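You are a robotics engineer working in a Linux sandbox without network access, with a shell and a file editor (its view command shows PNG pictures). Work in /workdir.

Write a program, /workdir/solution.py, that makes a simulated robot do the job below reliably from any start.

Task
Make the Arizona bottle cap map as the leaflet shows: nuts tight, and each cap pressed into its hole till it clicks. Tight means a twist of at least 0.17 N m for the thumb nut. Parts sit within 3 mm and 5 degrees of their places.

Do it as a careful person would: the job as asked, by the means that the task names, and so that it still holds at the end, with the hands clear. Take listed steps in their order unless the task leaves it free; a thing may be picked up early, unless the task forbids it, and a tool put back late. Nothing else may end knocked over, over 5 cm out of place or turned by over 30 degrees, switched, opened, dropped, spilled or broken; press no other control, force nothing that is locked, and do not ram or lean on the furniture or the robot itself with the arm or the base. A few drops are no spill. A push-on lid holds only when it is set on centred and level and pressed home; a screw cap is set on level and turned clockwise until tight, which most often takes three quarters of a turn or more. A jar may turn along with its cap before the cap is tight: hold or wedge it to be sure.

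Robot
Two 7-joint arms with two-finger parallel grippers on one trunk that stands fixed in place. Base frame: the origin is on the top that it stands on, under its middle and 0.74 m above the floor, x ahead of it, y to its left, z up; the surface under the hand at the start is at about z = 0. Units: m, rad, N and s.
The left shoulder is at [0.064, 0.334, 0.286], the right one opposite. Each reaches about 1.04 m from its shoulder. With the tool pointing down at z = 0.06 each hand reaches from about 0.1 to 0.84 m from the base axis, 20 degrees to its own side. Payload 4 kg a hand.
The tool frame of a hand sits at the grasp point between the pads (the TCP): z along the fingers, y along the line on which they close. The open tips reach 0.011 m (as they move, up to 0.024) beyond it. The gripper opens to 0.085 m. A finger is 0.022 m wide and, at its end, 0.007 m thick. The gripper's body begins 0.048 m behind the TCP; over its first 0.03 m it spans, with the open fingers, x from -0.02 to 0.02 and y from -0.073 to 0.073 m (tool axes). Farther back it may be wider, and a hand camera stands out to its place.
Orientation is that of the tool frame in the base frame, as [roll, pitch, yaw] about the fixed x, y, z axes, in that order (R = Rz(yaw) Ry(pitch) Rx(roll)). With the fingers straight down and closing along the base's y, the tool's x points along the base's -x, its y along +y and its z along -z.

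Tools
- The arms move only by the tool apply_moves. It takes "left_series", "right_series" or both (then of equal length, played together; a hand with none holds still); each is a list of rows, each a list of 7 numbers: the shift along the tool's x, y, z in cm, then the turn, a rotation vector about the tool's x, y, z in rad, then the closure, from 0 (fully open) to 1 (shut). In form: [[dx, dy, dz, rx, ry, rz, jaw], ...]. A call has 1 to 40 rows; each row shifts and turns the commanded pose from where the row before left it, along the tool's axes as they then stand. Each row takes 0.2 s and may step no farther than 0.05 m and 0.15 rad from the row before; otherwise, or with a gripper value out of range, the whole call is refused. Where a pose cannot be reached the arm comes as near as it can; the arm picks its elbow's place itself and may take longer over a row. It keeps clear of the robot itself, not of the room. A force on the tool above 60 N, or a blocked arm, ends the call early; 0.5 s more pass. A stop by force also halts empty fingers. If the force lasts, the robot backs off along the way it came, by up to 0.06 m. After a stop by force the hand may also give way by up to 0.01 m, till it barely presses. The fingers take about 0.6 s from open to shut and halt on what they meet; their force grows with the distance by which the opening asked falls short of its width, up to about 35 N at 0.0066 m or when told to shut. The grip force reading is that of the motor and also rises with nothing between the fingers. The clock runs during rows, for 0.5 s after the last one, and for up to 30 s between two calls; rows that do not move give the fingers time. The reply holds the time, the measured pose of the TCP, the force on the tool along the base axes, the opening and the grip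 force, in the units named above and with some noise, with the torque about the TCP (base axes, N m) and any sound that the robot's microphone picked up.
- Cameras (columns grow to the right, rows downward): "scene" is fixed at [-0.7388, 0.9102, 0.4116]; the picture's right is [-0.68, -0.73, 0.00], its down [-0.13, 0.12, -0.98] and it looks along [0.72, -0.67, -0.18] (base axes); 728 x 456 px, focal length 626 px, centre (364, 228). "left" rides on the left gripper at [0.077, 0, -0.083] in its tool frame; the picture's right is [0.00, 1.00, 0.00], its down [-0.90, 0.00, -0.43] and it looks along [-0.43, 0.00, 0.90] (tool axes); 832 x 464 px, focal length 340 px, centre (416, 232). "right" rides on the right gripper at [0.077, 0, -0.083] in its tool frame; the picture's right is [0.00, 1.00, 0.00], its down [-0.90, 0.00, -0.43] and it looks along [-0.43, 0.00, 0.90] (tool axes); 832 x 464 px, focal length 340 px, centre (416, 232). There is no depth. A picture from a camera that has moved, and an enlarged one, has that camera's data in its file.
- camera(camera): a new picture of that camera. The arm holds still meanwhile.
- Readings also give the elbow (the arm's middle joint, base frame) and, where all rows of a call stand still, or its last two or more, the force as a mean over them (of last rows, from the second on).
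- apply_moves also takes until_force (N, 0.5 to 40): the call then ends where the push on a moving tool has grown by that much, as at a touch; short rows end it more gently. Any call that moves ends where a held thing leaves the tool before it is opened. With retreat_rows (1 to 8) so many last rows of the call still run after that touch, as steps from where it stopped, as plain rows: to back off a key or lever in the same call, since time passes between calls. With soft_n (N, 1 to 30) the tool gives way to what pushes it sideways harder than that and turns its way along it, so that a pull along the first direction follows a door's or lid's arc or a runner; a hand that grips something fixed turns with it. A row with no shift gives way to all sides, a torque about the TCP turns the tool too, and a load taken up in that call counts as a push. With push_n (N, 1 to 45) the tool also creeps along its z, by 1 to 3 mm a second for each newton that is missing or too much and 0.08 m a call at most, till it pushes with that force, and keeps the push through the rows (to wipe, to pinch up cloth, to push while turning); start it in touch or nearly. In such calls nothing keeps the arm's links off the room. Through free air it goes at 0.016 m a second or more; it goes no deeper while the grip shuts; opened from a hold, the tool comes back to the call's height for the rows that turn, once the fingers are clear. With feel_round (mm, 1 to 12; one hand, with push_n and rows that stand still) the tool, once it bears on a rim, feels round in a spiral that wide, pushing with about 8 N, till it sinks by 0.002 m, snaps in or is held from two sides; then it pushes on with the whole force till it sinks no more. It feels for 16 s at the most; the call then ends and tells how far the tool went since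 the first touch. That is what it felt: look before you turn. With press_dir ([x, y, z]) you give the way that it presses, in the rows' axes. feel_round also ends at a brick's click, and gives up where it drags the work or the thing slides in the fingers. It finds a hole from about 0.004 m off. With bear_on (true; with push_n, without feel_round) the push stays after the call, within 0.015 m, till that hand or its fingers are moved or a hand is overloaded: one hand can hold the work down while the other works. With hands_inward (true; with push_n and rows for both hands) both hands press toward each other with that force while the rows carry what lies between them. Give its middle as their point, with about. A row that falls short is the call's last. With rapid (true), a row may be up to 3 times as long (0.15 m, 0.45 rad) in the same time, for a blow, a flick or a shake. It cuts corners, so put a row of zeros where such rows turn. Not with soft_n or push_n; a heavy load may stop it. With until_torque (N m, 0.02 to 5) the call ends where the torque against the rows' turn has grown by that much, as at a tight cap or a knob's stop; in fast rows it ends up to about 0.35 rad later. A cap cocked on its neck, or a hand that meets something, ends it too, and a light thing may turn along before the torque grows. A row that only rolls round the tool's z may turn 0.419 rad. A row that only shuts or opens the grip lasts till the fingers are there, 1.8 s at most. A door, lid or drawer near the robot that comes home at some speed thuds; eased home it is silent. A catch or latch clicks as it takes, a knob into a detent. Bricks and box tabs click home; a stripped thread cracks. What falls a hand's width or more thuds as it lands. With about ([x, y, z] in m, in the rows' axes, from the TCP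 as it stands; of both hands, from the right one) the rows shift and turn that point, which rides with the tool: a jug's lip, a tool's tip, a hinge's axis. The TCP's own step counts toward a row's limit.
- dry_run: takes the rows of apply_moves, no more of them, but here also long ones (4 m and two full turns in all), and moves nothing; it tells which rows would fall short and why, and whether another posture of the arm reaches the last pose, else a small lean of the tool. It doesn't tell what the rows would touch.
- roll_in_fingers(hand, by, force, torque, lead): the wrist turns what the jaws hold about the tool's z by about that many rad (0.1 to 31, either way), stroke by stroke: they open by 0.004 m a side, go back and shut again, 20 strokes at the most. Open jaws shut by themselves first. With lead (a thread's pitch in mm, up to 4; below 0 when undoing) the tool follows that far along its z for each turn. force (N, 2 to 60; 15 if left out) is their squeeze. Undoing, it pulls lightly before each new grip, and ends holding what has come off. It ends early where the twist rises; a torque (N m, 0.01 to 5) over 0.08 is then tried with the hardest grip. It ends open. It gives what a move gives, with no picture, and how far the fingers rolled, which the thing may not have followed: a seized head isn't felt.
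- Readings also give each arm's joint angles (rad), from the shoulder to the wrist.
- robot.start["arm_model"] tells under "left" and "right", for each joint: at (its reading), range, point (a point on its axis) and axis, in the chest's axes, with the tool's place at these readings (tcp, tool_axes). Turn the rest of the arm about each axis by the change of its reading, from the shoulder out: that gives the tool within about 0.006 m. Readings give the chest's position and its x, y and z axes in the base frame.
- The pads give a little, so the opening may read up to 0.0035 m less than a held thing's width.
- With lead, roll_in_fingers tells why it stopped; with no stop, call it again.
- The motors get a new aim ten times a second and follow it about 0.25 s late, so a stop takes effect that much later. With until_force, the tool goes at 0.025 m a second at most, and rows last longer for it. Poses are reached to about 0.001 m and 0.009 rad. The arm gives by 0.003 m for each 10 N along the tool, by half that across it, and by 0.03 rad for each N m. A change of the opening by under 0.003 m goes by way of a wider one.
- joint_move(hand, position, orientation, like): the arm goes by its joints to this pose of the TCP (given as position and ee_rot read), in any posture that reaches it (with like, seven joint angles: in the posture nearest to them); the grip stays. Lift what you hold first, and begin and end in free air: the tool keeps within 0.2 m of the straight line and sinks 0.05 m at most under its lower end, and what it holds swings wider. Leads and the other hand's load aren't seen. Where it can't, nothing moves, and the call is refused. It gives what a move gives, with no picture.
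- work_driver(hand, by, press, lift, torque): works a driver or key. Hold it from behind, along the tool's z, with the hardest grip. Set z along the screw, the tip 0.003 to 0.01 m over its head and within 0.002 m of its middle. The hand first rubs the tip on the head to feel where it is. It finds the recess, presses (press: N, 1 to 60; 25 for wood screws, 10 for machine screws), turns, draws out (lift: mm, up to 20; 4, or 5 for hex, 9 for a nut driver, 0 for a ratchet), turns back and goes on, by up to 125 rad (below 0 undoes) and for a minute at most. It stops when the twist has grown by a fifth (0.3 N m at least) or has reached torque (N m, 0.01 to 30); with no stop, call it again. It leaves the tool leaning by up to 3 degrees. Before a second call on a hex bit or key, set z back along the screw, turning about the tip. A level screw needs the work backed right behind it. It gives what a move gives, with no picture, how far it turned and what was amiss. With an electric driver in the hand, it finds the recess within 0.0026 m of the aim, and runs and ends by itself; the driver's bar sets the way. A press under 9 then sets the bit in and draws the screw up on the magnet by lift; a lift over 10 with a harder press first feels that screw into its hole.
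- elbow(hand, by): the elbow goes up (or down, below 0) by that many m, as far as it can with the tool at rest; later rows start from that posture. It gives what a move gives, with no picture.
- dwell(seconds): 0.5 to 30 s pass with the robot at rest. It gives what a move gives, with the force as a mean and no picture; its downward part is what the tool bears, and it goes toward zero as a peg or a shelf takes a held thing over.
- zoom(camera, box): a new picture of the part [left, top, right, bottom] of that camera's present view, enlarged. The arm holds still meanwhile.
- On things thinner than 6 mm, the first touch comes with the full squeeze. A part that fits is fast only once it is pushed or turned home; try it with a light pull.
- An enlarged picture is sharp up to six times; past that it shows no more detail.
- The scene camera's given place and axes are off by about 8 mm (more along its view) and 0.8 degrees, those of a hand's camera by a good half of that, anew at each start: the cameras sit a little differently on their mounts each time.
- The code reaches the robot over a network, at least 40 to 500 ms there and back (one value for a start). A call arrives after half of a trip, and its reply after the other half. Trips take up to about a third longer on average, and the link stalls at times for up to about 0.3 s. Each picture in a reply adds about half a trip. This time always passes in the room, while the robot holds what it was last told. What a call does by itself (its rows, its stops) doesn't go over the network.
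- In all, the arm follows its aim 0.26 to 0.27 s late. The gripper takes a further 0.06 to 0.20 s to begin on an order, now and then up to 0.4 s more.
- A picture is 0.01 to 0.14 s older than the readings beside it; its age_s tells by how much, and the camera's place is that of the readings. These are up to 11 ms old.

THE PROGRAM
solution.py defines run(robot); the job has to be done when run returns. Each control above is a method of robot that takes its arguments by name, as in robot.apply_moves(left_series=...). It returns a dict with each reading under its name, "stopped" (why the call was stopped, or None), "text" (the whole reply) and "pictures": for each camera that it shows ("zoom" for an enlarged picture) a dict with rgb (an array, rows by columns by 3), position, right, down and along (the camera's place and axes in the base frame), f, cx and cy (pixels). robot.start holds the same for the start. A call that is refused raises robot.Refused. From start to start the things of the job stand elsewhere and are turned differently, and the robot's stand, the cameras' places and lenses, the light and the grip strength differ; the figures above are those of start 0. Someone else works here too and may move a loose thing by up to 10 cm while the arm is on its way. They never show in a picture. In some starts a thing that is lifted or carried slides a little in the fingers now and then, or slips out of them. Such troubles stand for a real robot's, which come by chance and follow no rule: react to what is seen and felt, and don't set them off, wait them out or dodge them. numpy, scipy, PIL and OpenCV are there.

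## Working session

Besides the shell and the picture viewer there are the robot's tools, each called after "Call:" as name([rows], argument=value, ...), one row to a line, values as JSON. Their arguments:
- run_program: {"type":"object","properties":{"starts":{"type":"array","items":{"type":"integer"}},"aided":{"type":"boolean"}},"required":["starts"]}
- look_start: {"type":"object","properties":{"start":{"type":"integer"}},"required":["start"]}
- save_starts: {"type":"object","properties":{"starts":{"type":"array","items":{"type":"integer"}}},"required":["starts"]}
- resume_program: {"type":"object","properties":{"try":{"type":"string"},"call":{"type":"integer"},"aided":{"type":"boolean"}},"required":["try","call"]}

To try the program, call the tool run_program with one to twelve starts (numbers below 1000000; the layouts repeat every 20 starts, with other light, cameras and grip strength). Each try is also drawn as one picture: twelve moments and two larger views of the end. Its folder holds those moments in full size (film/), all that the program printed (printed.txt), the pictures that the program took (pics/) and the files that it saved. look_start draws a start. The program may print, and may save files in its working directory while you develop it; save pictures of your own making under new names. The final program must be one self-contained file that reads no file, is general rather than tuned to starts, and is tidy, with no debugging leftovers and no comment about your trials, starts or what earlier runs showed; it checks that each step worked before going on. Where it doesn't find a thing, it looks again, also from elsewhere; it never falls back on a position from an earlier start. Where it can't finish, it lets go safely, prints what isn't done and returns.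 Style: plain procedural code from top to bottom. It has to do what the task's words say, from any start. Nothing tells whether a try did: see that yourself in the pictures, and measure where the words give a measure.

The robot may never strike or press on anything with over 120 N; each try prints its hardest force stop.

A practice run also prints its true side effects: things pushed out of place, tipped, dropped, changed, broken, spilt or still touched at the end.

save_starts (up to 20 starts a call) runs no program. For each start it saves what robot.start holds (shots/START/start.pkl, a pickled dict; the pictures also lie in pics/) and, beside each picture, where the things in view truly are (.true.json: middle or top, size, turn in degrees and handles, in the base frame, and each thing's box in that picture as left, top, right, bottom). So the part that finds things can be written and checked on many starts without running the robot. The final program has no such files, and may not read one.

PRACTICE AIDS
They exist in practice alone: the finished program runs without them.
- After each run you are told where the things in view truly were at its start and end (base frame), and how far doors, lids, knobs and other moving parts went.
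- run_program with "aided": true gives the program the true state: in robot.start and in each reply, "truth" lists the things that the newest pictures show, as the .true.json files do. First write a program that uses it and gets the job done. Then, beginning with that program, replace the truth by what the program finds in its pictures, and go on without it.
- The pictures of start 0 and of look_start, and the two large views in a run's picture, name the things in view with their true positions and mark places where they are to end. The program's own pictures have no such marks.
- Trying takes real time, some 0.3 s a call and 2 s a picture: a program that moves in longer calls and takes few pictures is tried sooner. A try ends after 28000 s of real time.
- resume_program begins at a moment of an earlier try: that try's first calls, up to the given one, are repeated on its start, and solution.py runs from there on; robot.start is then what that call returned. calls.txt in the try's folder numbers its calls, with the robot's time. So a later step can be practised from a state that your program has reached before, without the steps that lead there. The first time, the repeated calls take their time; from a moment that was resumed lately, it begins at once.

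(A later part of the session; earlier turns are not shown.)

```bash
cd /workdir; cat src/e_edges.py src/e_fit.py src/h_parts.py
```

```text
# ---------------------------------------------------------------- edges in pictures

def sample(view, points, image=None):
    pixels = (project(view, points) - 0.5).astype(np.float32)
    return cv2.remap(view["rgb"] if image is None else image, pixels[..., 0], pixels[..., 1], cv2.INTER_LINEAR)


def unblocked(view):
    """A mask of the pixels that the camera's own hand does not cover."""
    if "free" not in view:
        free = np.ones(view["rgb"].shape[:2], np.float32)
        tcp, tool = tool_of(view["picture"])
        tip, half = tip_reach(view["opening"]), view["opening"] / 2
        for sign in (-1, 1):
            pad = [(x, sign * (half + y), tip + z) for x in (-0.012, 0.012)
                   for y, z in ((-0.0007, 0.001), (0.008, 0.001), (0.016, -0.007), (-0.0007, -0.04), (0.02, -0.04))]
            links = [(x, sign * y, z) for x in (-0.02, 0.02)
                     for y, z in ((half, tip - 0.038), (half + 0.03, tip - 0.034), (0.075, -0.05), (0.0, -0.05))]
            for corners in (pad, links):
                outline = project(view, tcp + np.array(corners) @ tool.T).clip(-9000, 9000).astype(np.int32)
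                cv2.fillConvexPoly(free, cv2.convexHull(outline), 0)
        view["free"] = cv2.erode(free, np.ones((5, 5)), borderValue=0)
    return view["free"]


def in_sight(view, points):
    shape = np.shape(points)[:-1]
    return sample(view, np.reshape(points, (-1, shape[-1] if shape else 1, 3)), unblocked(view)).reshape(shape) > 0.99


def level_grid(low, high, cell, z):
    """Points of a level plane, with x along the rows and y along the columns."""
    x, y = np.meshgrid(*map(np.arange, low, high, np.broadcast_to(cell, 2)), indexing="ij")
    return np.stack([x, y, np.full_like(x, z)], -1)


def edge_field(image, blur, faint):
    """Edge directions as doubled angles; of length 1 where the contrast is well above faint."""
    image = cv2.GaussianBlur(np.log(image + 15), (0, 0), blur)
    slope = (np.gradient(image, axis=0) + 1j * np.gradient(image, axis=1)) * blur
    return ((slope ** 2).sum(-1) / ((np.abs(slope) ** 2).sum(-1) + faint ** 2)).astype(np.complex64)


def match(field, cells, normals):
    """How well an outline lies on edges, for each cell as its origin."""
    size = int(np.abs(cells).max()) + 2
    kernel = np.zeros((2 * size + 1, 2 * size + 1), np.complex64)
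    rows, columns = np.round(cells + size).astype(int).T
    np.add.at(kernel, (rows, columns), (normals[:, 0] + 1j * normals[:, 1]) ** 2 / len(cells))
    return sum(cv2.filter2D(np.ascontiguousarray(part(field)), -1, np.ascontiguousarray(part(kernel)),
                            borderType=cv2.BORDER_CONSTANT) for part in (np.real, np.imag))


def peaks(score, apart, least):
    """Rows and columns of the local maxima, the best first."""
    found = np.argwhere((score >= cv2.dilate(score, np.ones((2 * apart + 1,) * 2))) & (score > least))
    return found[np.argsort(-score[tuple(found.T)])]


def circle(centre, radius, count):
    """Points and normals of a flat circle."""
    normals = heading(np.arange(count) * 2 * np.pi / count)[:, :2]
    return centre + radius * normals, normals


def polygon(corners, spacing):
    """Points and normals along a flat, closed outline."""
    points, normals = [], []
    for a, b in zip(corners, np.roll(corners, -1, 0)):
        count = max(1, int(np.linalg.norm(b - a) / spacing))
        points.append(a + np.outer((np.arange(count) + 0.5) / count, b - a))
        normals.append(np.tile(turned(unit(b - a), np.pi / 2), (count, 1)))
    return np.vstack(points), np.vstack(normals)


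def level_field(views, grid, blur, faint=0.02):
    """The edges on a level plane, as a mean over the views that see each point."""
    total, count = 0, 0
    for view in views:
        free = cv2.erode(sample(view, grid, unblocked(view)), np.ones((5, 5)))
        total = total + edge_field(sample(view, grid), blur, faint) * free
        count = count + free
    return total / np.maximum(count, 1)


def search_outline(views, outline, z, low, high, yaws, cell=0.003):
    """The pose and the score at which a flat outline best lies on the edges within an area."""
    points, normals = outline
    grid = level_grid(low, high, cell, z)
    field = level_field(views, grid, 1.0)
    best = (None, -1.0)
    for yaw in yaws:
        score = match(field, turned(points, yaw) / cell, turned(normals, yaw))
        if score.max() > best[1]:
            best = (np.array([*grid.reshape(-1, 3)[score.argmax(), :2], yaw]), score.max())
    return best


# ---------------------------------------------------------------- fitting outlines

def blurred(view, sigma):
    """The picture in log colours, blurred by about sigma pixels."""
    level = int(np.clip(round(2 * np.log2(sigma)), -1, 6))
    if level not in view:
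        view[level] = cv2.GaussianBlur(np.log(view["rgb"] + 15), (0, 0), 2 ** (level / 2))
    return view[level]


def edges_near(view, points, tangents, reach):
    """For outline points: their normals across the line of sight, the way to the edge nearby, and its clearness."""
    rays = points - view["at"]
    pixel = np.median(rays @ view["axes"][:, 2]) / view["f"]
    step = max(reach / 6, 0.6 * pixel)
    normals = unit(np.cross(tangents, rays))
    beside = unit(np.cross(rays, normals))
    ticks = np.arange(-8, 9)
    line = points[:, None] + step * ticks[:, None] * normals[:, None]
    image = blurred(view, 0.8 * step / pixel)
    left, middle, right = (sample(view, line + side * step * beside[:, None], image) for side in (-1, 0, 1))
    across = np.linalg.norm(np.gradient(left + middle + right, axis=1), axis=-1) / 3
    clear = across ** 2 / (across ** 2 + 2 * ((right - left) ** 2).sum(-1) + 0.012 ** 2)
    crest = (across[:, 1:-1] > across[:, :-2]) & (across[:, 1:-1] >= across[:, 2:])
    merit = crest * (clear * across ** 0.3 * np.exp(-(ticks / 6) ** 2))[:, 1:-1]
    rows, best = np.arange(len(points)), merit.argmax(1) + 1
    before, here, after = (across[rows, best + i] for i in (-1, 0, 1))
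    ways = step * (ticks[best] + np.clip((after - before) / (4 * here - 2 * after - 2 * before + 1e-9), -0.5, 0.5))
    return normals, ways, clear[rows, best] * crest.any(1), step


def fit_outline(views, outline, centre, turn, slack, reaches):
    """Move a thing till its outline lies on edges. slack is how freely it shifts and turns; gives the pose and a score."""
    moved, score = np.zeros(6), 0.0
    for reach in np.repeat(reaches, 2):
        slopes, ways, clears, steps = [], [], [], []
        for view in views:
            points, tangents = outline((view["at"] - centre) @ turn)
            points, tangents = centre + points @ turn.T, tangents @ turn.T
            seen = in_sight(view, points)
            if seen.sum() > 8:
                normals, way, clear, step = edges_near(view, points[seen], tangents[seen], reach)
                slopes.append(np.hstack([normals, np.cross(points[seen] - centre, normals)]) * slack / step)
                ways.append(way / step)
                clears.append(clear)
        if not ways:
            return centre, turn, 0.0
        slopes, ways, clears = np.vstack(slopes), np.concatenate(ways), np.concatenate(clears)
        change = np.zeros(6)
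        for spread in (5, 3, 2, 1.5):
            weights = clears / (1 + ((ways - slopes @ change) / spread) ** 2) ** 2 / 8
            change = np.linalg.solve((slopes.T * weights) @ slopes + np.eye(6), (slopes.T * weights) @ ways - moved)
        moved += change
        centre, turn = centre + (change * slack)[:3], Rotation.from_rotvec((change * slack)[3:]).as_matrix() @ turn
        score = (clears * np.exp(-((ways - slopes @ change) / 2) ** 2)).sum() / (len(ways) + 6)
    return centre, turn, score


def round_outline(eye, profile, count=48):
    """Points and tangents of what an eye sees of a round thing with a profile of (radius, z) in mm."""
    radius, z = np.array([(0, profile[0][1]), *profile, (0, profile[-1][1])]).T / 1000
    out = heading(np.arange(count) * 2 * np.pi / count)
    circles = radius[:, None, None] * out + z[:, None, None] * UP
    normals = np.diff(z)[:, None, None] * out - np.diff(radius)[:, None, None] * UP
    facing = ((eye - circles[1:]) * normals).sum(-1) > 0
    on_end = np.isin(z[1:-1], z[[0, -1]])[:, None] & (abs(eye[2]) > 0.2 * np.linalg.norm(eye))
    drawn = (facing[1:] != facing[:-1]) | (facing[1:] & on_end)
    points, tangents = [circles[1:-1][drawn]], [np.cross(UP, circles[1:-1][drawn])]
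    i = np.diff(z).argmax()
    widening, length, aside = radius[i + 1] - radius[i], z[i + 1] - z[i], max(np.hypot(*eye[:2]), 1e-9)
    cosine = (radius[i] + (eye[2] - z[i]) * widening / length) / aside
    if abs(cosine) < 0.9:
        along = np.linspace(0, 1, int(count * length / (6 * radius[i]) * aside / np.linalg.norm(eye)) + 2)[1:-1, None]
        for out in heading(np.arctan2(eye[1], eye[0]) + np.array([-1, 1]) * np.arccos(cosine)):
            rise = widening * out + length * UP
            points.append(radius[i] * out + z[i] * UP + along * rise)
            tangents.append(np.tile(rise, (len(along), 1)))
    return np.vstack(points), np.vstack(tangents)


def cap_outline(eye):
    """The outline of a cap, with the edge of its inner floor where that shows through its mouth."""
    radius, z = CAP_INSIDE
    floor, tangents = raised(circle(0, radius, 48), z)
    mouth = floor + (eye - floor) * (z + SIZE["cap"][1] / 2) / max(z - eye[2], 0.01)
    shown = np.linalg.norm(mouth[:, :2], axis=1) < 0.0148
    return joined([round_outline(eye, PROFILES["cap"]), (floor[shown], tangents[shown])])


def part_outline(kind):
    return cap_outline if kind == "cap" else lambda eye: round_outline(eye, PROFILES[kind])


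def with_axis(axis):
    """A turn that takes z to an axis."""
    return Rotation.align_vectors([axis], [UP])[0].as_matrix()


# ---------------------------------------------------------------- loose parts

def support(points):
    """The height of what lies under points."""
    height = np.zeros(np.shape(points)[:-1])
    for pose, corners, top in world["blocks"].values():
        inside = from_outline(turned(points[..., :2] - pose[:2], -pose[2]), corners) < 0
        height = np.where(inside, np.maximum(height, top), height)
    for at, radius, top in world["posts"]["pegs"]:
        height = np.where(np.linalg.norm(points[..., :2] - at[:2], axis=-1) < radius, top, height)
    return height


def is_taken(points, margin):
    """Whether points lie at a part that is already known."""
    known = [part["centre"] for part in world["loose"]] + [at for at, _, _ in world["posts"]["map"]]
    return np.any([np.linalg.norm(points[..., :2] - at[:2], axis=-1) < margin for at in known], axis=0)


def odd_spots(views, low, high, cell=0.002):
    """A grid over the surfaces, and how much the colour at each point stands out from its surroundings."""
    grid = level_grid(low, high, cell, 0)
    grid[..., 2] = cv2.GaussianBlur(support(grid), (0, 0), 3) + 0.009
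    total, count = 0, 0
    for view in views:
        logs = np.log(sample(view, grid) + 15)
        tones = np.dstack([logs[..., 1] - logs[..., 0], 0.6 * (logs[..., 1] - logs[..., 2]), 0.25 * logs[..., 1] - 1.1])
        usual = cv2.medianBlur(np.clip(128 + 160 * tones, 0, 255).astype(np.uint8), 25)
        odd = np.minimum(np.linalg.norm(tones - (usual - 127.5) / 160, axis=-1), 0.25)
        seen = cv2.resize(np.float32(~hidden(view["at"], grid[::4, ::4])), odd.shape[::-1]) * sample(view, grid, unblocked(view))
        seen = cv2.erode(seen, np.ones((7, 7)))
        total = total + seen * cv2.GaussianBlur(cv2.morphologyEx(cv2.GaussianBlur(odd, (0, 0), 1), cv2.MORPH_OPEN, np.ones((5, 5))), (0, 0), 2)
        count = count + seen
    return grid, total / np.maximum(count, 1)


def half_height(kind, axis):
    """How far a part reaches below its centre."""
    radius, z = np.array(PROFILES[kind]).T / 1000
    return (radius * np.hypot(*axis[:2]) - z * axis[2]).max()


def resting_axes(kind):
    """The level axes of a part, and others all round. Only of a cap does the outline tell which end is which."""
    count = np.arange(240) + 0.5
    z = 1 - count / 120
    axes = np.sqrt(1 - z ** 2)[:, None] * heading(2.4 * count) + np.outer(z, UP)
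    return np.vstack([UP, -UP, axes] if kind == "cap" else [UP, heading(SIDES[:12]), axes[z > 0.2]])


def is_level(part):
    return abs(part["axis"][2]) == 1


def from_holes(point):
    """How far a point is to the side of the nearest of the cutout's holes."""
    return np.linalg.norm(placed(world["blocks"]["cutout"][0], HOLES) - point[..., None, :2], axis=-1).min(-1)


def resting_heights(point, kind, axis):
    """The heights at which the centre of a part near a point may be: on what lies there, or in a hole of the cutout."""
    heights = list(np.unique(support(point + 0.01 * np.vstack([heading(SIDES), 0 * UP]))) + half_height(kind, axis))
    if from_holes(point) < 0.012:
        top = world["blocks"]["cutout"][2]
        heights.append(top + 0.001 if kind == "cap" else top - MAP_TOP + PLAQUE_TOP + half_height(kind, axis))
    return heights


def outline_scores(view, field, kind, axis, near):
    """For each pixel of a shrunken picture, how well the outline of a part that is centred there lies on edges."""
    scale = field.shape[1] / view["rgb"].shape[1]
    turn = with_axis(axis)
    points, tangents = part_outline(kind)((view["at"] - near) @ turn)
    points, origin = near + points @ turn.T, project(view, near)
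    along = unit(project(view, points + 0.0005 * unit(tangents) @ turn.T) - project(view, points))
    return match(field, (project(view, points) - origin)[:, ::-1] * scale, along * [1, -1])


def best_guesses(axes, scores, pixels, count):
    """So many unlike axes with the best scores, each with the pixel of that score."""
    guesses = []
    for i in np.argsort(-scores.max(1, initial=-1)):
        if len(pixels) and len(guesses) < count and all(axis @ axes[i] < 0.9 for axis, _ in guesses):
            guesses.append((axes[i], pixels[scores[i].argmax()]))
    return guesses


def weakest_side(view, outline, centre, turn):
    """How well the worst third of an outline lies on edges. A board's corner, say, serves only half of a part's outline."""
    points, tangents = outline((view["at"] - centre) @ turn)
    points, tangents = centre + points @ turn.T, tangents @ turn.T
    _, ways, clears, step = edges_near(view, points, tangents, 0.0008)
    seen, pixels = in_sight(view, points), project(view, points)
    merits, thirds = seen * clears * np.exp(-(ways / step / 2) ** 2), unit(pixels - pixels.mean(0)) @ heading(SIDES)[:, :2].T > 0.5
    return ((merits @ thirds + 2 * merits.mean()) / (1.0 * seen @ thirds + 2)).min()


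def fit_part(views, part, give=0.0003, reaches=(0.003, 0.0015, 0.0008)):
    """Fit a part to pictures and rate the fit. Its height has some give, though one picture alone does not change it."""
    outline, slack = part_outline(part["kind"]), np.array([0.01, 0.01, give, *[1e-4 if is_level(part) else 0.1] * 3])
    centre, turn, score = fit_outline(views, outline, part["centre"], with_axis(part["axis"]), slack, reaches)
    score = (score + np.mean([weakest_side(view, outline, centre, turn) for view in views])) / 2
    if len(views) == 1:
        centre = on_level(views[0], project(views[0], centre), part["centre"][2])
    if abs(turn[2, 2]) > 0.995:
        return dict(part, centre=centre, axis=np.sign(turn[2, 2]) * UP, score=score)
    return dict(part, centre=centre, axis=turn[:, 2], score=score - 0.08)


def grounded(view, part, most=np.inf):
    """The part moved along the line of sight onto the nearest thing that may bear it, where that is at most so far."""
    heights = resting_heights(part["centre"], part["kind"], part["axis"])
    height = min(heights, key=lambda height: abs(height - part["centre"][2]))
    return dict(part, centre=on_level(view, project(view, part["centre"]), height)) if abs(height - part["centre"][2]) < most else part


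def readings_of(view, kind, near, spread):
    """The likeliest ways in which a kind of part lies within spread of a point, going by one picture."""
    scale = min(1, (near - view["at"]) @ view["axes"][:, 2] / view["f"] / 0.0006)
    image, free = (cv2.resize(v, None, fx=scale, fy=scale, interpolation=cv2.INTER_AREA) for v in (view["rgb"], unblocked(view)))
    field = edge_field(image, 1.0, 0.03) * cv2.erode(free, np.ones((3, 3)))
    pixels = (np.dstack(np.mgrid[:field.shape[0], :field.shape[1]][::-1]) + 0.5) / scale
    places = on_level(view, pixels, near[2])
    allowed = (np.linalg.norm(places - near, axis=-1) < spread) & ~is_taken(places, 0.01)
    axes, pixels = resting_axes(kind), pixels[allowed]
    scores = np.array([outline_scores(view, field, kind, axis, near)[allowed] for axis in axes])
    level = np.abs(axes[:, 2]) == 1
    fits = []
    for axis, pixel in best_guesses(axes[level], scores[level], pixels, 2) + best_guesses(axes[~level], scores[~level], pixels, 8):
        for height in resting_heights(on_level(view, pixel, near[2]), kind, axis):
            fit = fit_part([view], {"kind": kind, "centre": on_level(view, pixel, height), "axis": axis}, reaches=(0.003, 0.0015))
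            fits.append(fit_part([view], grounded(view, fit), reaches=(0.0015, 0.0008)))
    return fits


def kind_of(name):
    return name if name in SIZE else "cap"


def tone_of(view, part):
    """How yellow and how red a part looks, going by its more colourful half, since glare washes colours out."""
    radius, height = SIZE[part["kind"]]
    radii = np.sqrt(np.linspace(0.05, 0.85 if part["kind"] == "cap" else 0.65, 10)) * radius
    disc = radii[:, None, None] * (heading(SIDES) @ view["axes"].T)
    disc -= (1 - height / radius / 2) * (disc @ part["axis"])[..., None] * part["axis"]
    colours = sample(view, part["centre"] + disc).reshape(-1, 3)
    dull = colours.min(1) < 200
    logs = np.log((colours[dull] if dull.mean() > 0.12 else colours) + 15)
    tones = np.column_stack([logs[:, 1] - logs[:, 2], logs[:, 0] - logs[:, 1]])
    return np.median(tones[np.argsort(np.linalg.norm(tones, axis=1))[len(tones) // 2:]], axis=0)


def names_by_tone(view, part):
    """The names that suit a part's tone. A spacer, like a cap's inside, mirrors what is around it, and only must not be gaudy."""
    tone = tone_of(view, part)
    misses = {name: from_segment(tone, 0.35 * np.array(usual), 2 * np.array(usual)) / (1 + np.linalg.norm(usual) / 2)
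              for name, usual in TONES.items() if kind_of(name) == part["kind"]}
    inside = part["kind"] == "cap" and unit(view["at"] - part["centre"]) @ part["axis"] < -0.1
    if (inside or not misses) and np.linalg.norm(tone) < 0.62:
        return list(misses) or ["spacer"]
    return [name for name, miss in misses.items() if miss == min(misses.values()) < 0.25]


def is_empty_hole(view, part):
    """Whether what looks like a nut or a cap is only a hole of the cutout: it lies at one, is drab and shows no printed ring."""
    if part["kind"] == "spacer" or from_holes(part["centre"]) > 0.016 or np.linalg.norm(tone_of(view, part)) > 0.56:
        return False
    if part["kind"] == "nut" or unit(view["at"] - part["centre"]) @ part["axis"] < 0.4:
        return True
    ring = joined([raised(circle(0, radius, 32), SIZE["cap"][1] / 2) for radius in RING_EDGES])
    return fit_outline([view], lambda _: ring, part["centre"], with_axis(part["axis"]), np.full(6, 5e-4), (0.001,))[2] < 0.45


def thread_down(views, nut, former):
    """The axis of a nut, pointing away from its threaded end. Where no end shows, as it was thought to be before."""
    view = max(views, key=lambda view: abs(unit(view["at"] - nut["centre"]) @ nut["axis"]))
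    toward = unit(view["at"] - nut["centre"])
    shown = nut["axis"] * np.sign(nut["axis"] @ toward)
    if shown @ toward < 0.3:
        return shown if shown @ former > 0 else -shown
    _, _, score = fit_outline([view], lambda _: raised(circle(0, 0.0032, 32), 0), nut["centre"] + SIZE["nut"][1] / 2 * shown,
                              with_axis(shown), np.array([5e-4, 5e-4, 5e-4, 1e-4, 1e-4, 1e-4]), (0.0012,))
    return -shown if score > 0.35 else shown


def is_same(part, other):
    """Whether two sightings of a part agree on where and how it lies."""
    aligned = part["axis"] @ other["axis"]
    return np.linalg.norm(part["centre"] - other["centre"]) < 0.004 and (abs(aligned) if part["kind"] == "spacer" else aligned) > 0.97


def identify(views, near, spread, names, former=None):
    """The part, of those named, that pictures show within spread of a point, or None. former is its last sighting."""
    kinds = sorted({kind_of(name) for name in names})
    fits = [fit for kind in kinds for view in views for fit in readings_of(view, kind, near, spread)]
    if len(views) > 1:
        fits = [fit_part(views, fit, 0.006, (0.005, 0.003, 0.0015, 0.0008)) for fit in fits if fit["score"] > 0.12]
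        fits = [grounded(views[-1], fit, 0.002 * is_level(fit)) for fit in fits]
    if former:
        fits.append(fit_part(views, former))
        fits[-1]["score"] += 0.04
    for part in sorted(fits, key=lambda fit: SURE_SCORE[fit["kind"]] - fit["score"]):
        if part["score"] < 0.25 or is_taken(part["centre"], 0.008) or is_empty_hole(views[-1], part):
            continue
        if part["kind"] == "nut":
            part["axis"] = thread_down(views, part, former["axis"] if former else UP)
        suited = [name for name in names if former and is_same(part, former) or any(name in names_by_tone(view, part) for view in views)]
        if suited:
            return dict(part, name=suited[0])
    return None
```

```bash
cd /workdir; cat src/j_stock.py src/k_plan.py
```

```text
# ---------------------------------------------------------------- taking stock

def missing():
    """The names of the parts that are neither fitted nor known to lie somewhere."""
    wanted = Counter(name for name, place in STEPS if (name, place) not in world["fitted"] and name != "cutout")
    return list(wanted - Counter(part["name"] for part in world["loose"]))


def calibrate(hand, views):
    """Add close views of the caps from four sides to those of a hand, and fit its camera's mount to them."""
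    pose, _, _ = world["blocks"]["tray"]
    target = np.array([pose[0] + 0.03, pose[1] + 0.04 * (hand == "left"), CAP_TOP_ON_PEG])
    for side, lean in ((0, 0), (90, LENS_TILT), (180, 0), (-90, 0)):
        sides = np.radians(side + np.arange(-30, 31, 15))
        if np.isfinite(plan_look(hand, target, 0.2, sides, [lean])[1]):
            views.append(snap(look_at(target, 0.2, [hand], sides=sides, leans=[lean])))
    if not fit_mount(hand, [view for view in views if view["hand"] == hand]):
        raise Trouble(f"the {hand} camera could not be calibrated")


def list_caps(views):
    """Note the caps that stand on the tray's pegs, with the pegs and pins."""
    rings = np.vstack([rings_in(view) for view in views])
    pose, _, _ = world["blocks"]["tray"]
    world["loose"], world["posts"]["pegs"], world["posts"]["pins"] = [], [], []
    for at in placed(pose, level_grid((-0.096, -0.124), (0.1, 0.13), (0.064, 0.062), 0)[..., :2].reshape(-1, 2), CAP_TOP_ON_PEG):
        near = rings[np.linalg.norm(rings - at, axis=1) < 0.012]
        if len(near) < 2:
            world["posts"]["pins"].append((at, 0.003, PEG_TOP))
            continue
        cap = {"kind": "cap", "centre": np.median(near, axis=0) - SIZE["cap"][1] / 2 * UP, "axis": UP}
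        seeing = [view for view in views if in_sight(view, cap["centre"] + 0.016 * heading(SIDES)).all()]
        seeing.sort(key=lambda view: np.linalg.norm(tone_of(view, cap)))
        names = Counter(name for view in seeing[len(seeing) // 2:] for name in names_by_tone(view, cap))
        world["posts"]["pegs"].append((cap["centre"], PEG_RADIUS, PEG_TOP))
        world["loose"] += [dict(cap, name=name) for name, _ in names.most_common(1)]


def is_open(points):
    """Whether a part could lie at points and be seen there."""
    gaps = [from_room(points)] + [from_post(points, base, 0.045, 0.3) for base in world["bases"].values()]
    return np.minimum.reduce(gaps) > 0


def standing_out(views, count):
    """Places that stand out from their surroundings and that nothing known explains, the plainest first."""
    grid, odd = odd_spots(views, *AREA)
    spots = grid[tuple(peaks(odd, 6, 0.06).T)]
    pose, _, _ = world["blocks"]["cutout"]
    clutter = spots[:, 1] > max(pose[1], world["map"][1]) + 0.18
    return spots[is_open(spots) & ~is_taken(spots, 0.018) & (from_holes(spots) > 0.018) & ~clutter][:count]


def make_out(view, near, spread, names, former=None):
    """The part that a picture shows near a point, or None. Where it is doubtful or not level, a picture from another side decides."""
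    part = identify([view], near, spread, names, former)
    if not part or former and is_same(part, former):
        return part
    sure, way = part["score"] > SURE_SCORE[part["kind"]], view["at"] - part["centre"]
    choices = {"sides": np.arctan2(way[1], way[0]) + SIDES[4:-3], "leans": (0.0, 0.22)}
    if sure and is_level(part) or not can_look(part["centre"], 0.2, **choices):
        return part if sure else None
    other = snap(look_at(part["centre"], 0.2, **choices), part["centre"], 0.08)
    part = identify([view, other], part["centre"], 0.018, names)
    return part if part and part["score"] > SURE_SCORE[part["kind"]] - 0.06 else None


def inspect(spots, spread):
    """Look closely at places for the missing parts, taking first those that are in sight."""
    spots = list(spots)
    while spots and missing():
        spot = spots.pop(next((i for i, spot in enumerate(spots[:10]) if watcher(spot)), 0))
        if spread < 0.02 and is_taken(spot, 0.014) or not (watcher(spot) or can_look(spot, 0.26)):
            continue
        part = make_out(close_up(spot, 2 * spread + 0.045), spot, spread, missing())
        world["loose"] += [part] if part else []


def sweep(middle, reach):
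    """Places that cover the surfaces within reach of a point, the nearest first."""
    spots = level_grid(middle[:2] - 0.72, middle[:2] + 0.72, 0.06, 0).reshape(-1, 3)
    spots[:, 2] = support(spots) + 0.006
    away = np.linalg.norm(spots[:, :2] - middle[:2], axis=1)
    inside = (spots[:, :2] > AREA[0]).all(1) & (spots[:, :2] < AREA[1]).all(1) & is_open(spots) & (away < reach)
    return spots[inside][np.argsort(away[inside])]


def find_missing(name):
    """Look for parts that have gone astray: close to where they went, then all over."""
    while world["lost at"]:
        spots = sweep(world["lost at"].pop(), 0.125)
        if missing() and len(spots):
            inspect(spots[:1], 0.045)
        if missing() and len(spots):
            inspect(standing_out([snap(look_at(spots[0], 0.3))], 8), 0.015)
            inspect(spots[1:], 0.045)
        if missing():
            inspect(standing_out(overview(), 25), 0.015)
    if not any(part["name"] == name for part in world["loose"]):
        inspect(standing_out(overview(), 25), 0.015)
        inspect(sweep(world["blocks"]["tray"][0], 0.65), 0.045)
    if not any(part["name"] == name for part in world["loose"]):
        raise Missing(f"no {name} part is to be seen")


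def survey():
    """Find the room, the boards and the parts, and calibrate both cameras."""
    rise()
    views = overview()
    for hand in HANDS:
        fit_mount(hand, [view for view in views if view["hand"] == hand])
    find_room(views)
    tray, _ = search_outline(views, polygon(TRAY_CORNERS, 0.003), TRAY_TOP, *AREA, np.radians(np.arange(-45, 45, 1.5)))
    cutout, _ = search_cutout(views, CUTOUT_TOP_ON_REST)
    world["blocks"].update(tray=(tray, TRAY_CORNERS, TRAY_TOP), rest=(cutout, CUTOUT_BOUNDS, CUTOUT_TOP_ON_REST - CUTOUT_THICKNESS))
    set_cutout(np.append(cutout[:2], CUTOUT_TOP_ON_REST), about_z(cutout[2]))
    set_map(search_map(views))
    for hand in HANDS:
        calibrate(hand, views)
    list_caps(views)
    inspect(standing_out(views[:len(OVERVIEW)], 25), 0.015)
    locate_map()


# ---------------------------------------------------------------- planning grips

def rate(hand, tcp, tool, opening, closed, but=None, hover=HOVER):
    """The cost of working at each tool pose, coming down from above, and the posture to come from."""
    cost = np.full(len(tcp), np.inf)
    above = np.zeros((len(tcp), 7))
    balls = np.vstack([finger_balls(width) for width in (opening, (opening + closed) / 2, closed)])
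    fingers = np.minimum(finger_clearance(tcp, tool, balls, but), finger_clearance(tcp + hover * UP, tool, balls, but))
    for swing in (0.0, 0.5, -0.5):
        tried = np.flatnonzero((fingers > 0.0005) & (cost > 0.8))
        if not len(tried):
            break
        total, gaps = 0, np.inf
        for height in (0, hover):
            joints, awkward = postures(hand, tcp[tried] + height * UP, tool[tried], swing)
            gaps = np.minimum(gaps, clearance(hand, joints, opening, REST[other_hand(hand)]))
            total = total + awkward / 2
        total = np.where(gaps > 0.004, total + 50 * np.maximum(0, 0.025 - gaps), np.inf)
        better = total < cost[tried]
        cost[tried[better]], above[tried[better]] = total[better], joints[better]
    return cost + 400 * np.maximum(0, 0.002 - fingers), above


def cheapest(hand, tcp, tool, opening, closed, extra=0.0, but=None, hover=HOVER):
    """The best of several tool poses for one hand."""
    cost, above = rate(hand, tcp, tool, opening, closed, but, hover)
    cost = cost + extra + 0.06 * np.abs(above - joints_of(hand)).max(1)
    i = cost.argmin()
    return {"cost": cost[i], "hand": hand, "tcp": tcp[i], "tool": tool[i], "above": above[i],
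            "opening": opening, "index": i}


def corner_poses(kind, corner, side, lean, sign):
    """Tool poses that bring a lower corner of the pads, the back one for a positive sign, to a point."""
    tool = tool_axes(side, lean)
    return corner + 0.011 * sign[:, None] * tool[:, :, 0] - tip_reach(2 * SIZE[kind][0]) * tool[:, :, 2], tool


def sides_of(part):
    axis = part["axis"]
    return SIDES if abs(axis[2]) > 0.97 else np.arctan2(axis[1], axis[0]) + np.array([0, np.pi])


def side_grips(part, leans):
    """Tool poses that take a part across its round side, and a cap across its rim."""
    kind, middle = part["kind"], part["centre"]
    side, lean = (v.ravel() for v in np.meshgrid(sides_of(part), leans))
    inset = np.sign(lean) * np.interp(np.abs(lean), [0.17, 0.45, 0.8, 1.05], [0.010, 0.005, 0, -0.003])
    if kind == "cap":
        middle, depth = middle - SIZE[kind][1] / 2 * part["axis"], np.interp(np.abs(lean), [0, 0.26], [0.0031, 0.0053])
    else:
        depth = min(half_height(kind, part["axis"]) - TIPS_ABOVE_FOOT[kind], 0.007)
    return corner_poses(kind, middle - np.outer(depth, UP) - inset[:, None] * heading(side), side, lean, np.sign(lean))


def skirt_grips(cap):
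    """Tool poses that take a cap whose rim lies on something: only the corners of the pads hold on its sloping skirt."""
    side, sign = (v.ravel() for v in np.meshgrid(sides_of(cap), (1, -1)))
    corner = cap["centre"] - 0.002 * cap["axis"] - 0.001 * sign[:, None] * heading(side)
    return corner_poses("cap", corner, side, sign * SKIRT_LEAN - np.arcsin(heading(side) @ cap["axis"]), sign)


def face_grips(part):
    """Tool poses that pinch the upper half of a part that stands on its edge by its two faces."""
    radius, height = SIZE[part["kind"]]
    side, lean = (v.ravel() for v in np.meshgrid(sides_of(part) + np.pi / 2, LEANS[:5]))
    tool, middle = tool_axes(side, lean), part["centre"] - 0.4 * radius * part["axis"][2] * part["axis"] * [1, 1, 0]
    return middle - tip_reach(height) * tool[:, :, 2], tool


def grips(part, leans):
    """The kinds of grip that suit a part, each with its tool poses, its cost, the opening asked for, and the widths that it may hold."""
    kind, (radius, height) = part["kind"], SIZE[part["kind"]]
    squeeze, give = (RIM_SQUEEZE, 0.0016) if kind == "cap" else (0.0, 0.003)
    found = [("side", side_grips(part, leans), 0.0, squeeze, (2 * radius - give, 2 * radius + 0.0032))]
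    if len(leans) > 1 and kind == "cap" and part["axis"][2] > 0.8:
        found.append(("skirt", skirt_grips(part), 1.5, SKIRT_SQUEEZE, (2 * radius - 0.0062, 2 * radius - 0.003)))
    if len(leans) > 1 and abs(part["axis"][2]) < 0.55:
        found.append(("face", face_grips(part), 2.0, 0.0, (height - 0.0045, height + 0.0025)))
    return [dict(zip(("way", "poses", "cost", "squeeze", "widths"), grip)) for grip in found]


def upright_lean(kind, axis):
    """The lean of the tool at which a part stands upright, for its axis in the tool frame. A spacer has no wrong end."""
    ends = 2 if kind == "spacer" else 1
    return wrap(ends * (np.arctan2(axis[..., 0], -axis[..., 2]) - LEAN_RANGE.mean())) / ends + LEAN_RANGE.mean()


def tilt_cost(tilt):
    """The cost of letting go of a part at a tilt; from beyond the last bound it would not fall upright."""
    return 2 * np.maximum(0, np.abs(tilt) - 0.2) + 5 * (np.abs(tilt) > 1.17)


def plan_grip(hand, part, grip, leans, onward, relay, whim=0.0):
    """The best pose for a grip. onward is the cost of putting the part on its seat at each lean, relay that of setting it down first."""
    kind, (tcp, tool) = part["kind"], grip["poses"]
    nudges = NUDGES if len(leans) > 1 else NUDGES[:1]
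    extra = np.repeat(300 * np.abs(nudges).sum(1), len(tcp)) + grip["cost"]
    tcp = np.vstack([tcp + along * np.cross(UP, tool[:, :, 1]) + up * UP for along, up in nudges])
    tool = np.tile(tool, (len(nudges), 1, 1))
    if grip["way"] == "face":
        width, direct, indirect = SIZE[kind][1] + 0.004, np.full(len(tcp), np.inf), relay
    else:
        width, needed = 2 * SIZE[kind][0], upright_lean(kind, part["axis"] @ tool)
        off = np.abs(needed[:, None] - leans)
        direct = np.where(off.min(1) < 0.1, onward[off.argmin(1)], np.inf)
        indirect = relay + tilt_cost(needed - np.clip(needed, *LEAN_RANGE))
    extra += np.minimum(direct, indirect) + 0.8 * np.abs(lean_of(tool)) + world["random"].uniform(0, whim, len(tcp))
    plan = cheapest(hand, tcp, tool, width + 0.012, width, extra, part)
    return dict(plan, part=part, grip=grip, direct=(direct < indirect)[plan["index"]])


def put_costs(hand, kind, seat, leans):
    """The cost of putting a part on its seat, for each lean of the tool. A nut is turned from straight above."""
    width = 2 * SIZE[kind][0]
    tcp, tool = side_grips({"kind": kind, "centre": seat + 0.01 * (kind == "cap") * UP, "axis": UP}, leans)
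    costs = rate(hand, tcp, tool, width + 0.008, width)[0].reshape(len(leans), -1).min(1)
    return np.where((leans == 0) | (kind != "nut"), costs + 0.15 * (not at_rest(other_hand(hand))), np.inf)


def held_lean():
    """The lean of the tool at which the held part stands upright."""
    lean = upright_lean(kind_of(world["held"]["name"]), world["held"]["turn"][:, 2])
    return lean if abs(lean) > 0.07 else 0.0


def lowest_of_hand(tool):
    """How far the hand reaches below the centre of the held part, for each of some tool axes."""
    held = world["held"]
    opening = reading(held["hand"], "gripper_width") + 0.008
    balls = np.vstack([finger_balls(opening), finger_balls(opening - 0.008), hand_balls(opening)])
    return -(carried(balls, -tool @ held["centre"], tool)[..., 2] - balls[:, 3]).min(1)


def plan_put(seat):
    """How to put the held part upright on its seat, or as near above it as the fingers allow."""
    held = world["held"]
    kind = kind_of(held["name"])
    width, tool = 2 * SIZE[kind][0], tool_axes(SIDES, held_lean())
    short = np.maximum(0, support(seat) + 0.002 + lowest_of_hand(tool) - seat[2])
    tcp = seat + np.outer(short, UP) - tool @ held["centre"]
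    plan = cheapest(held["hand"], tcp, tool, width + 0.008, width, hover=SEAT_HOVER[kind])
    if np.isinf(plan["cost"]):
        raise Trouble(f"the {held['name']} part cannot be put in its place with this grip")
    return plan


def plan_above(tips, width, hover, hands=HANDS, but=None):
    """How to bring the finger tips, so far apart, straight down to a point."""
    tcp = np.tile(tips + tip_reach(width) * UP, (len(SIDES), 1))
    plans = [cheapest(hand, tcp, tool_axes(SIDES), width + 0.008, width, 0.15 * (not at_rest(other_hand(hand))), but, hover)
             for hand in hands]
    plan = min(plans, key=lambda plan: plan["cost"])
    if np.isinf(plan["cost"]):
        raise Trouble(f"no hand can get above {np.round(tips, 2)}")
    return plan


def best_grip(name, seat, whim):
    """The plan for taking the next part: straight from above where that goes well, else with any lean.

    A part that has strayed onto the plaque comes first, since it is in the way there."""
    parts = [part for part in world["loose"] if part["name"] == name]
    parts = [part for part in parts if from_block(part["centre"] * [1, 1, 0], *world["blocks"]["plaque"]) < 0] or parts
    for leans in (LEANS[:1], LEANS):
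        onward = {hand: put_costs(hand, kind_of(name), seat, leans) for hand in HANDS}
        relay = RELAY_COST + min(costs[0] for costs in onward.values())
        plans = [plan_grip(hand, part, grip, leans, onward[hand], relay, whim)
                 for part in parts for grip in grips(part, leans) for hand in HANDS]
        best = min(plans, key=lambda plan: plan["cost"])
        if best["cost"] < RELAY_COST - 0.5:
            break
    return best


def free_spots(on_pegs):
    """Clear and level places at the height of their floor, or the empty pegs."""
    if on_pegs:
        return [np.append(at[:2], top) for at, _, top in world["posts"]["pegs"] if not is_taken(at, 0.025)]
    spots = level_grid((0.14, -0.46), (0.52, world["map"][1] + 0.1), 0.015, 0).reshape(-1, 3)
    spots[:, 2] = support(spots)
    around = spots[:, None] + np.vstack([radius * heading(SIDES) for radius in (0.008, 0.016, 0.024, 0.032)]) + 0.005 * UP
    level = (support(around) == spots[:, 2:]).all(1) & (spots[:, 2] <= PLAQUE_TOP)
    return list(spots[level & (from_kit(around).min(1) > 0.004) & (from_room(spots) > 0.04)])


def set_down_tools(kind, axis):
    """Tool axes in which to set down a part that has an axis in the tool frame, and the tilt that it then has."""
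    if abs(axis[1]) > 0.7:
        roll = Rotation.from_rotvec([-np.sign(axis[1]) * FACE_ROLL, 0, 0]).as_matrix()
        return tool_axes(SIDES) @ roll, np.full(len(SIDES), np.pi / 2 - FACE_ROLL)
    needed = upright_lean(kind, axis)
    leans = np.clip(needed, *LEAN_RANGE) * (np.array([1, 0.9, 0.75, 0.55]) if abs(needed) > 0.4 else np.ones(1))
    side, lean = (v.ravel() for v in np.meshgrid(SIDES, leans))
    return tool_axes(side, lean), np.abs(needed - lean)


def plan_set_down(seat):
    """How to set the held part down as upright as may be, where it can be taken again for its seat."""
    held = world["held"]
    hand, kind, axis = held["hand"], kind_of(held["name"]), held["turn"][:, 2]
    (tool, tilt), width = set_down_tools(kind, axis), reading(hand, "gripper_width")
    feet = np.array([half_height(kind, turn @ axis) for turn in tool])
    clear = np.maximum(feet, 0.002 + lowest_of_hand(tool))
    onward = {name: put_costs(name, kind, seat, LEANS[:1]) for name in HANDS}
    plans = []
    for on_pegs in (True, False) if kind == "cap" else (False,):
        heights = feet if on_pegs else clear
        extra = np.where(tilt < 0.1, 0, np.inf) if on_pegs else 2 + tilt_cost(tilt) + 60 * (clear - feet)
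        spots = sorted(free_spots(on_pegs), key=lambda spot: np.linalg.norm(spot[:2] - [0.33, seat[1] - 0.15]))
        for spot in spots[::max(1, len(spots) // 20)]:
            plan = cheapest(hand, spot + np.outer(heights, UP) - tool @ held["centre"], tool, width + 0.01, width, extra)
            if np.isfinite(plan["cost"]):
                part = {"name": held["name"], "kind": kind, "centre": spot + half_height(kind, UP) * UP, "axis": UP}
                clear_of_floor = dict(part, centre=spot + 0.01 * UP)
                again = min(plan_grip(name, clear_of_floor, grips(clear_of_floor, LEANS[:1])[0], LEANS[:1], onward[name], 6)["cost"]
                            for name in HANDS)
                away = np.linalg.norm(plan["tcp"] - pose_of(hand)[0])
                plans.append(dict(plan, part=part, tilt=tilt[plan["index"]], cost=plan["cost"] + min(again, 6) + 2 * away))
    if not plans:
        raise Trouble(f"there is no room to set the {held['name']} part down")
    return min(plans, key=lambda plan: plan["cost"])


def plan_roll(plan):
    """The posture above a nut from which the hand can roll clockwise the farthest, and that angle."""
    hand = plan["hand"]
    joints = np.tile(postures(hand, plan["tcp"][None], plan["tool"][None], plan["above"][2])[0], (55, 1))
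    _, axes, _, tool = forward(hand, joints[0])
    joints[:, 6] = np.linspace(-2.7, 2.7, 55) * np.sign(axes[0, 6] @ tool[0, :, 2])
    gaps = clearance(hand, joints, plan["opening"], REST[other_hand(hand)])
    _, first, last = max((min(gaps[first:last + 1].min(), 0.018) * 250 + 0.1 * (last - first) - 0.02 * abs(first + last - 54), first, last)
                         for first in range(55) for last in range(first + 8, min(first + 37, 55)))
    return np.append(plan["above"][:6], joints[first, 6]), 0.1 * (last - first)
```

```bash
cd /workdir; cat src/l_hold.py src/y_begin.py src/z_main.py
```

```text
# ---------------------------------------------------------------- taking and holding parts

def go_above(plan):
    make_room(plan["hand"])
    if not world["held"]:
        set_jaws(plan["hand"], plan["opening"])
    travel(plan["hand"], plan["above"])


def hold(hand, name, centre, turn, balls):
    """Note where a thing sits in the hand; balls (x, y, z, radius) cover it in its own frame."""
    tcp, tool = pose_of(hand)
    centre, turn = (centre - tcp) @ tool, tool.T @ turn
    world["held"] = {"hand": hand, "name": name, "centre": centre, "turn": turn,
                     "balls": [(*(centre + turn @ ball[:3]), ball[3]) for ball in np.array(balls, float)]}


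def let_go(hand, opening, height=HOVER):
    """Open the fingers and draw them upward, square to the line on which they close."""
    world["held"] = None
    set_jaws(hand, opening)
    tcp, tool = pose_of(hand)
    slide(hand, tcp + height * unit(UP - tool[2, 1] * tool[:, 1]), step=0.02)


def forget(part):
    world["loose"] = [other for other in world["loose"] if other is not part]


def look_again(hand, part):
    """See a part anew from above it. Gives it as it is now where that is as it was, else None."""
    forget(part)
    seen = identify([snap(hand, part["centre"], 0.085)], part["centre"], 0.006, [part["name"]], part)
    if seen and is_same(seen, part):
        world["loose"].append(seen)
        return seen
    return None


def pick(part, plan):
    """Go down around a part, grip it and lift it. Tells whether the hand has it."""
    hand, tcp, tool, grip = plan["hand"], plan["tcp"], plan["tool"], plan["grip"]
    settle(hand, tcp + 0.022 * UP, tool)
    if slide(hand, tcp, tool, step=0.003, until_force=4)["stopped"] and pose_of(hand)[0][2] > tcp[2] + 0.002:
        lift(hand, HOVER - 0.01)
        return False
    settle(hand, tcp, tool)
    set_jaws(hand, grip["squeeze"])
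    raised = 0.005 * (grip["way"] == "skirt")
    if raised:
        lift(hand, raised, step=0.00025)
    if is_empty(hand) or not grip["widths"][0] < reading(hand, "gripper_width") < grip["widths"][1]:
        let_go(hand, plan["opening"])
        return False
    forget(part)
    at, tool = pose_of(hand)
    across, centre = tool[:, 1], part["centre"] + 0.6 * raised * UP
    pinched = across * (part["axis"] @ across)
    hold(hand, part["name"], centre + across * ((at - centre) @ across),
         with_axis(unit(pinched if grip["way"] == "face" else part["axis"] - pinched)), [(0, 0, 0, SIZE[part["kind"]][0] + 0.002)])
    try:
        lift(hand, 0.012, step=0.003)
    except Trouble:
        world["lost at"].pop()
        world["loose"].append(part)
        let_go(hand, plan["opening"], HOVER - 0.012)
        return False
    lift(hand, HOVER - 0.012)
    return True


def refit_held():
    """See how the part sits between the fingers, since it may have slid."""
    held = world["held"]
    tcp, tool = pose_of(held["hand"])
    view = in_tool_frame(snap(held["hand"], tcp + tool @ held["centre"], 0.055))
    outline, slack = part_outline(kind_of(held["name"])), np.array([0.001, 0.0004, 0.001, 0.02, 0.06, 1e-4])
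    fits = []
    for sunk, tipped in ((0, 0), (0.004, 0), (0, 0.4), (0, -0.4), (0.004, 0.4), (0.004, -0.4)):
        centre, turn, score = fit_outline([view], outline, held["centre"] - sunk * UP @ tool,
                                          Rotation.from_rotvec([0, tipped, 0]).as_matrix() @ held["turn"], slack, (0.003, 0.0015, 0.0008))
        fits.append((score - 0.04 * bool(sunk or tipped), centre, turn))
    score, centre, turn = max(fits, key=lambda fit: fit[0])
    if score > 0.25:
        held.update(centre=centre, turn=turn)


def set_down(seat):
    """Set the held part down so that it can be taken anew, and see how it has come to lie."""
    refit_held()
    plan = plan_set_down(seat)
    go_above(plan)
    settle(plan["hand"], plan["tcp"] + 0.014 * UP, plan["tool"])
    slide(plan["hand"], plan["tcp"] - 0.0015 * UP, plan["tool"], step=0.0015, until_force=3)
    if plan["tilt"] < 0.3:
        world["loose"].append(plan["part"])
    else:
        world["lost at"].append(plan["part"]["centre"])
    let_go(plan["hand"], plan["opening"])


def hand_above(point, but=None):
    """Bring a hand straight above a point, unless one is there, and tell which."""
    for hand in HANDS:
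        tcp, tool = pose_of(hand)
        if np.linalg.norm((tcp - point)[:2]) < 0.02 and 0.04 < tcp[2] - point[2] < 0.09 and tool[2, 2] < -0.995:
            return hand
    plan = plan_above(point, 0.0, 0.035, but=but)
    go_above(plan)
    return plan["hand"]


def touch(hand, point, force):
    """Press the shut finger tips down on a point, and tell the height at which they meet that force."""
    tool, tcp = tool_axes(side_of(pose_of(hand)[1])), point + tip_reach(0) * UP
    set_jaws(hand, 0.0)
    settle(hand, tcp + 0.008 * UP, tool)
    slide(hand, tcp - (0.003 + 0.0004 * force) * UP, tool, step=0.001, until_force=force)
    return pose_of(hand)[0][2] - tip_reach(0)


def drag(part, aside, way):
    """Draw a part along under the finger tips, which bear on its top so far aside of its middle."""
    top = part["centre"] + aside + half_height(part["kind"], -part["axis"]) * UP
    hand = hand_above(top, part)
    touch(hand, top - 0.002 * UP, 2)
    play(hand, np.zeros((5, 6)), push_n=DRAG_PUSH)
    slide(hand, pose_of(hand)[0] + way, step=0.001, push_n=DRAG_PUSH)
    lift(hand, 0.04)


def draw_clear(part):
    """Draw a part that cannot be gripped toward where there is the most room; out of a hole, by its high side."""
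    ways = heading(SIDES)
    places = part["centre"] + 0.025 * ways
    room = from_kit(places[:, None] + 0.02 * ways + 0.002 * UP, part).min(1) + 0.1 * np.minimum(from_room(places), 0.1)
    high = unit(-part["axis"] * [1, 1, 0] * np.sign(part["axis"][2]))
    if from_holes(part["centre"]) < 0.012:
        room += ways @ high
    way = ways[(room + world["random"].uniform(0, 0.002, len(ways))).argmax()]
    forget(part)
    world["lost at"].append(part["centre"] + 0.02 * way)
    drag(part, 0.005 * (way if is_level(part) else high), 0.025 * way)


def fetch(name, seat):
    """Get a part into a hand that can put it on its seat, setting it down on the way where one grip cannot do both."""
    misses, unseen = 0, None
    for tries in range(20):
        find_missing(name)
        plan = best_grip(name, seat, 0.15 * tries)
        thought = plan["part"]
        if np.isinf(plan["cost"]) or misses == 4:
            misses = 0
            draw_clear(thought)
            continue
        go_above(plan)
        part = look_again(plan["hand"], thought)
        if part is None and unseen and is_same(thought, unseen):
            part = thought
            world["loose"].append(part)
        if part is None:
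            unseen = thought
            world["lost at"].append(thought["centre"])
        elif not pick(part, dict(plan, tcp=plan["tcp"] + part["centre"] - thought["centre"])):
            misses += 1
        elif plan["direct"]:
            return plan["hand"]
        else:
            misses = 0
            set_down(seat)
    raise Trouble(f"no {name} part could be picked up")


def poise(seat, height, most_change):
    """Hold the part upright at a height above its seat, and give the tool pose that puts it on the seat."""
    held = world["held"]
    hand, (_, tool) = held["hand"], pose_of(held["hand"])
    settle(hand, seat + height * UP - tool @ held["centre"], tool)
    refit_held()
    if abs(held_lean() - lean_of(tool)) > most_change:
        raise Trouble(f"the {held['name']} part sits aslant in the fingers")
    tool = tool_axes(side_of(tool), held_lean())
    return seat - tool @ held["centre"], tool


def lower_on_stud(seat, most_change, most_short):
    """Lower the held part over a stud to within most_short of its seat, trying a little to each side where it stops sooner."""
    hand, name = world["held"]["hand"], world["held"]["name"]
    entry = STUD_TOP + SIZE[name][1] / 2 + 0.0025 - seat[2]
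    tcp, tool = poise(seat, entry + 0.0055, most_change)
    for shift in (0 * UP, 0 * UP, *0.0011 * heading(SIDES[::6]), *0.0022 * heading(SIDES[3::6])):
        settle(hand, tcp + shift + entry * UP, tool)
        slide(hand, tcp + shift - 0.003 * UP, tool, step=0.001, until_force=4)
        if pose_of(hand)[0][2] - tcp[2] < most_short:
            return
        lift(hand, tcp[2] + entry - pose_of(hand)[0][2])
    raise Trouble(f"the {name} does not go onto its stud")


def lower_to_hole(seat):
    """Bring the held cap as low over its hole as the fingers allow."""
    hand = world["held"]["hand"]
    tcp, tool = poise(seat, 0.018, 0.3)
    tcp[2] += max(0.003, MAP_TOP + 0.0008 + lowest_of_hand(tool[None])[0] - seat[2])
    slide(hand, tcp, tool, step=0.002, until_force=2)
    if pose_of(hand)[0][2] > tcp[2] + 0.002:
        raise Trouble("something lies in the cap's way")
    settle(hand, tcp, tool)


def begin(robot):
    """Start with cautious guesses for the room, until it has been seen."""
    world.clear()
    world.update({"robot": robot, "reply": robot.start, "asked opening": dict.fromkeys(HANDS, FULL_OPEN),
                  "mount": {hand: np.zeros(6) for hand in HANDS}, "blocks": {}, "posts": {"pegs": [], "map": []},
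                  "blocked": {hand: [] for hand in HANDS}, "loose": [], "held": None, "fitted": [], "lost at": [], "clicked": False, "random": np.random.default_rng(0),
                  "back wall": 0.635, "side wall": -0.475, "sill end": 0.155,
                  "leaflet": (np.array([0.40, 0.05, 0.0]), 0.35)})
    world["bases"] = {hand: np.array(robot.start["arm_model"][hand]["point"][0][:2]) for hand in HANDS}


def rise():
    """Draw both hands up and back, clear of the work."""
    for hand in HANDS:
        x, y, z = pose_of(hand)[0]
        slide(hand, np.array([min(x, 0.42), max(y, -0.34), max(z, 0.35)]))


# ---------------------------------------------------------------- the job

def back_off(seat):
    """After trouble: raise the hands from the work, and set down a part that is still held."""
    for hand in HANDS:
        if pose_of(hand)[0][2] < 0.1:
            if not world["held"] and not is_empty(hand):
                set_jaws(hand, min(reading(hand, "gripper_width") + 0.008, FULL_OPEN))
            lift(hand, 0.05)
    if world["held"] and world["held"]["name"] != "cutout":
        set_down(seat)


def attempt(label, step, *arguments, recover=None, tries=10):
    """Do a step; where it goes wrong, recover and try anew."""
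    for count in range(tries):
        try:
            if count and recover:
                recover()
            return step(*arguments)
        except Missing:
            raise
        except Trouble as trouble:
            print(f"{label}: {trouble}")
    raise Trouble(f"{label} went wrong too often")


def assemble():
    """The leaflet's steps in their order. Within one, places near the tray come first, so that caps cross few open holes."""
    steps = {"spacer": fit_spacer, "cutout": fit_cutout_on_studs, "nut": fit_nut}
    for group in (("spacer",), ("cutout",), ("nut",), ("white", "red", "yellow"), ("blue",)):
        for name, place in sorted((step for step in STEPS if step[0] in group), key=lambda step: seat_of(*step)[1]):
            attempt(f"{name} {place + 1}", steps.get(name, fit_cap), name, place,
                    recover=lambda: (back_off(seat_of(name, place)), locate_map()))


def withdraw():
    """Leave both hands empty and clear of the work."""
    back_off(np.array([0.33, 0.0, MAP_TOP]))
    for hand in HANDS:
        make_room(hand)


def run(robot):
    begin(robot)
    try:
        attempt("survey", survey, tries=3)
        assemble()
    except Trouble as trouble:
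        print("Stopped:", trouble)
    try:
        attempt("withdrawing", withdraw, tries=3)
    except Trouble as trouble:
        print("Stopped:", trouble)
    left = [f"{name} {place + 1}" for name, place in STEPS if (name, place) not in world["fitted"]]
    print("Not done: " + ", ".join(left) if left else "The map is finished.")
```

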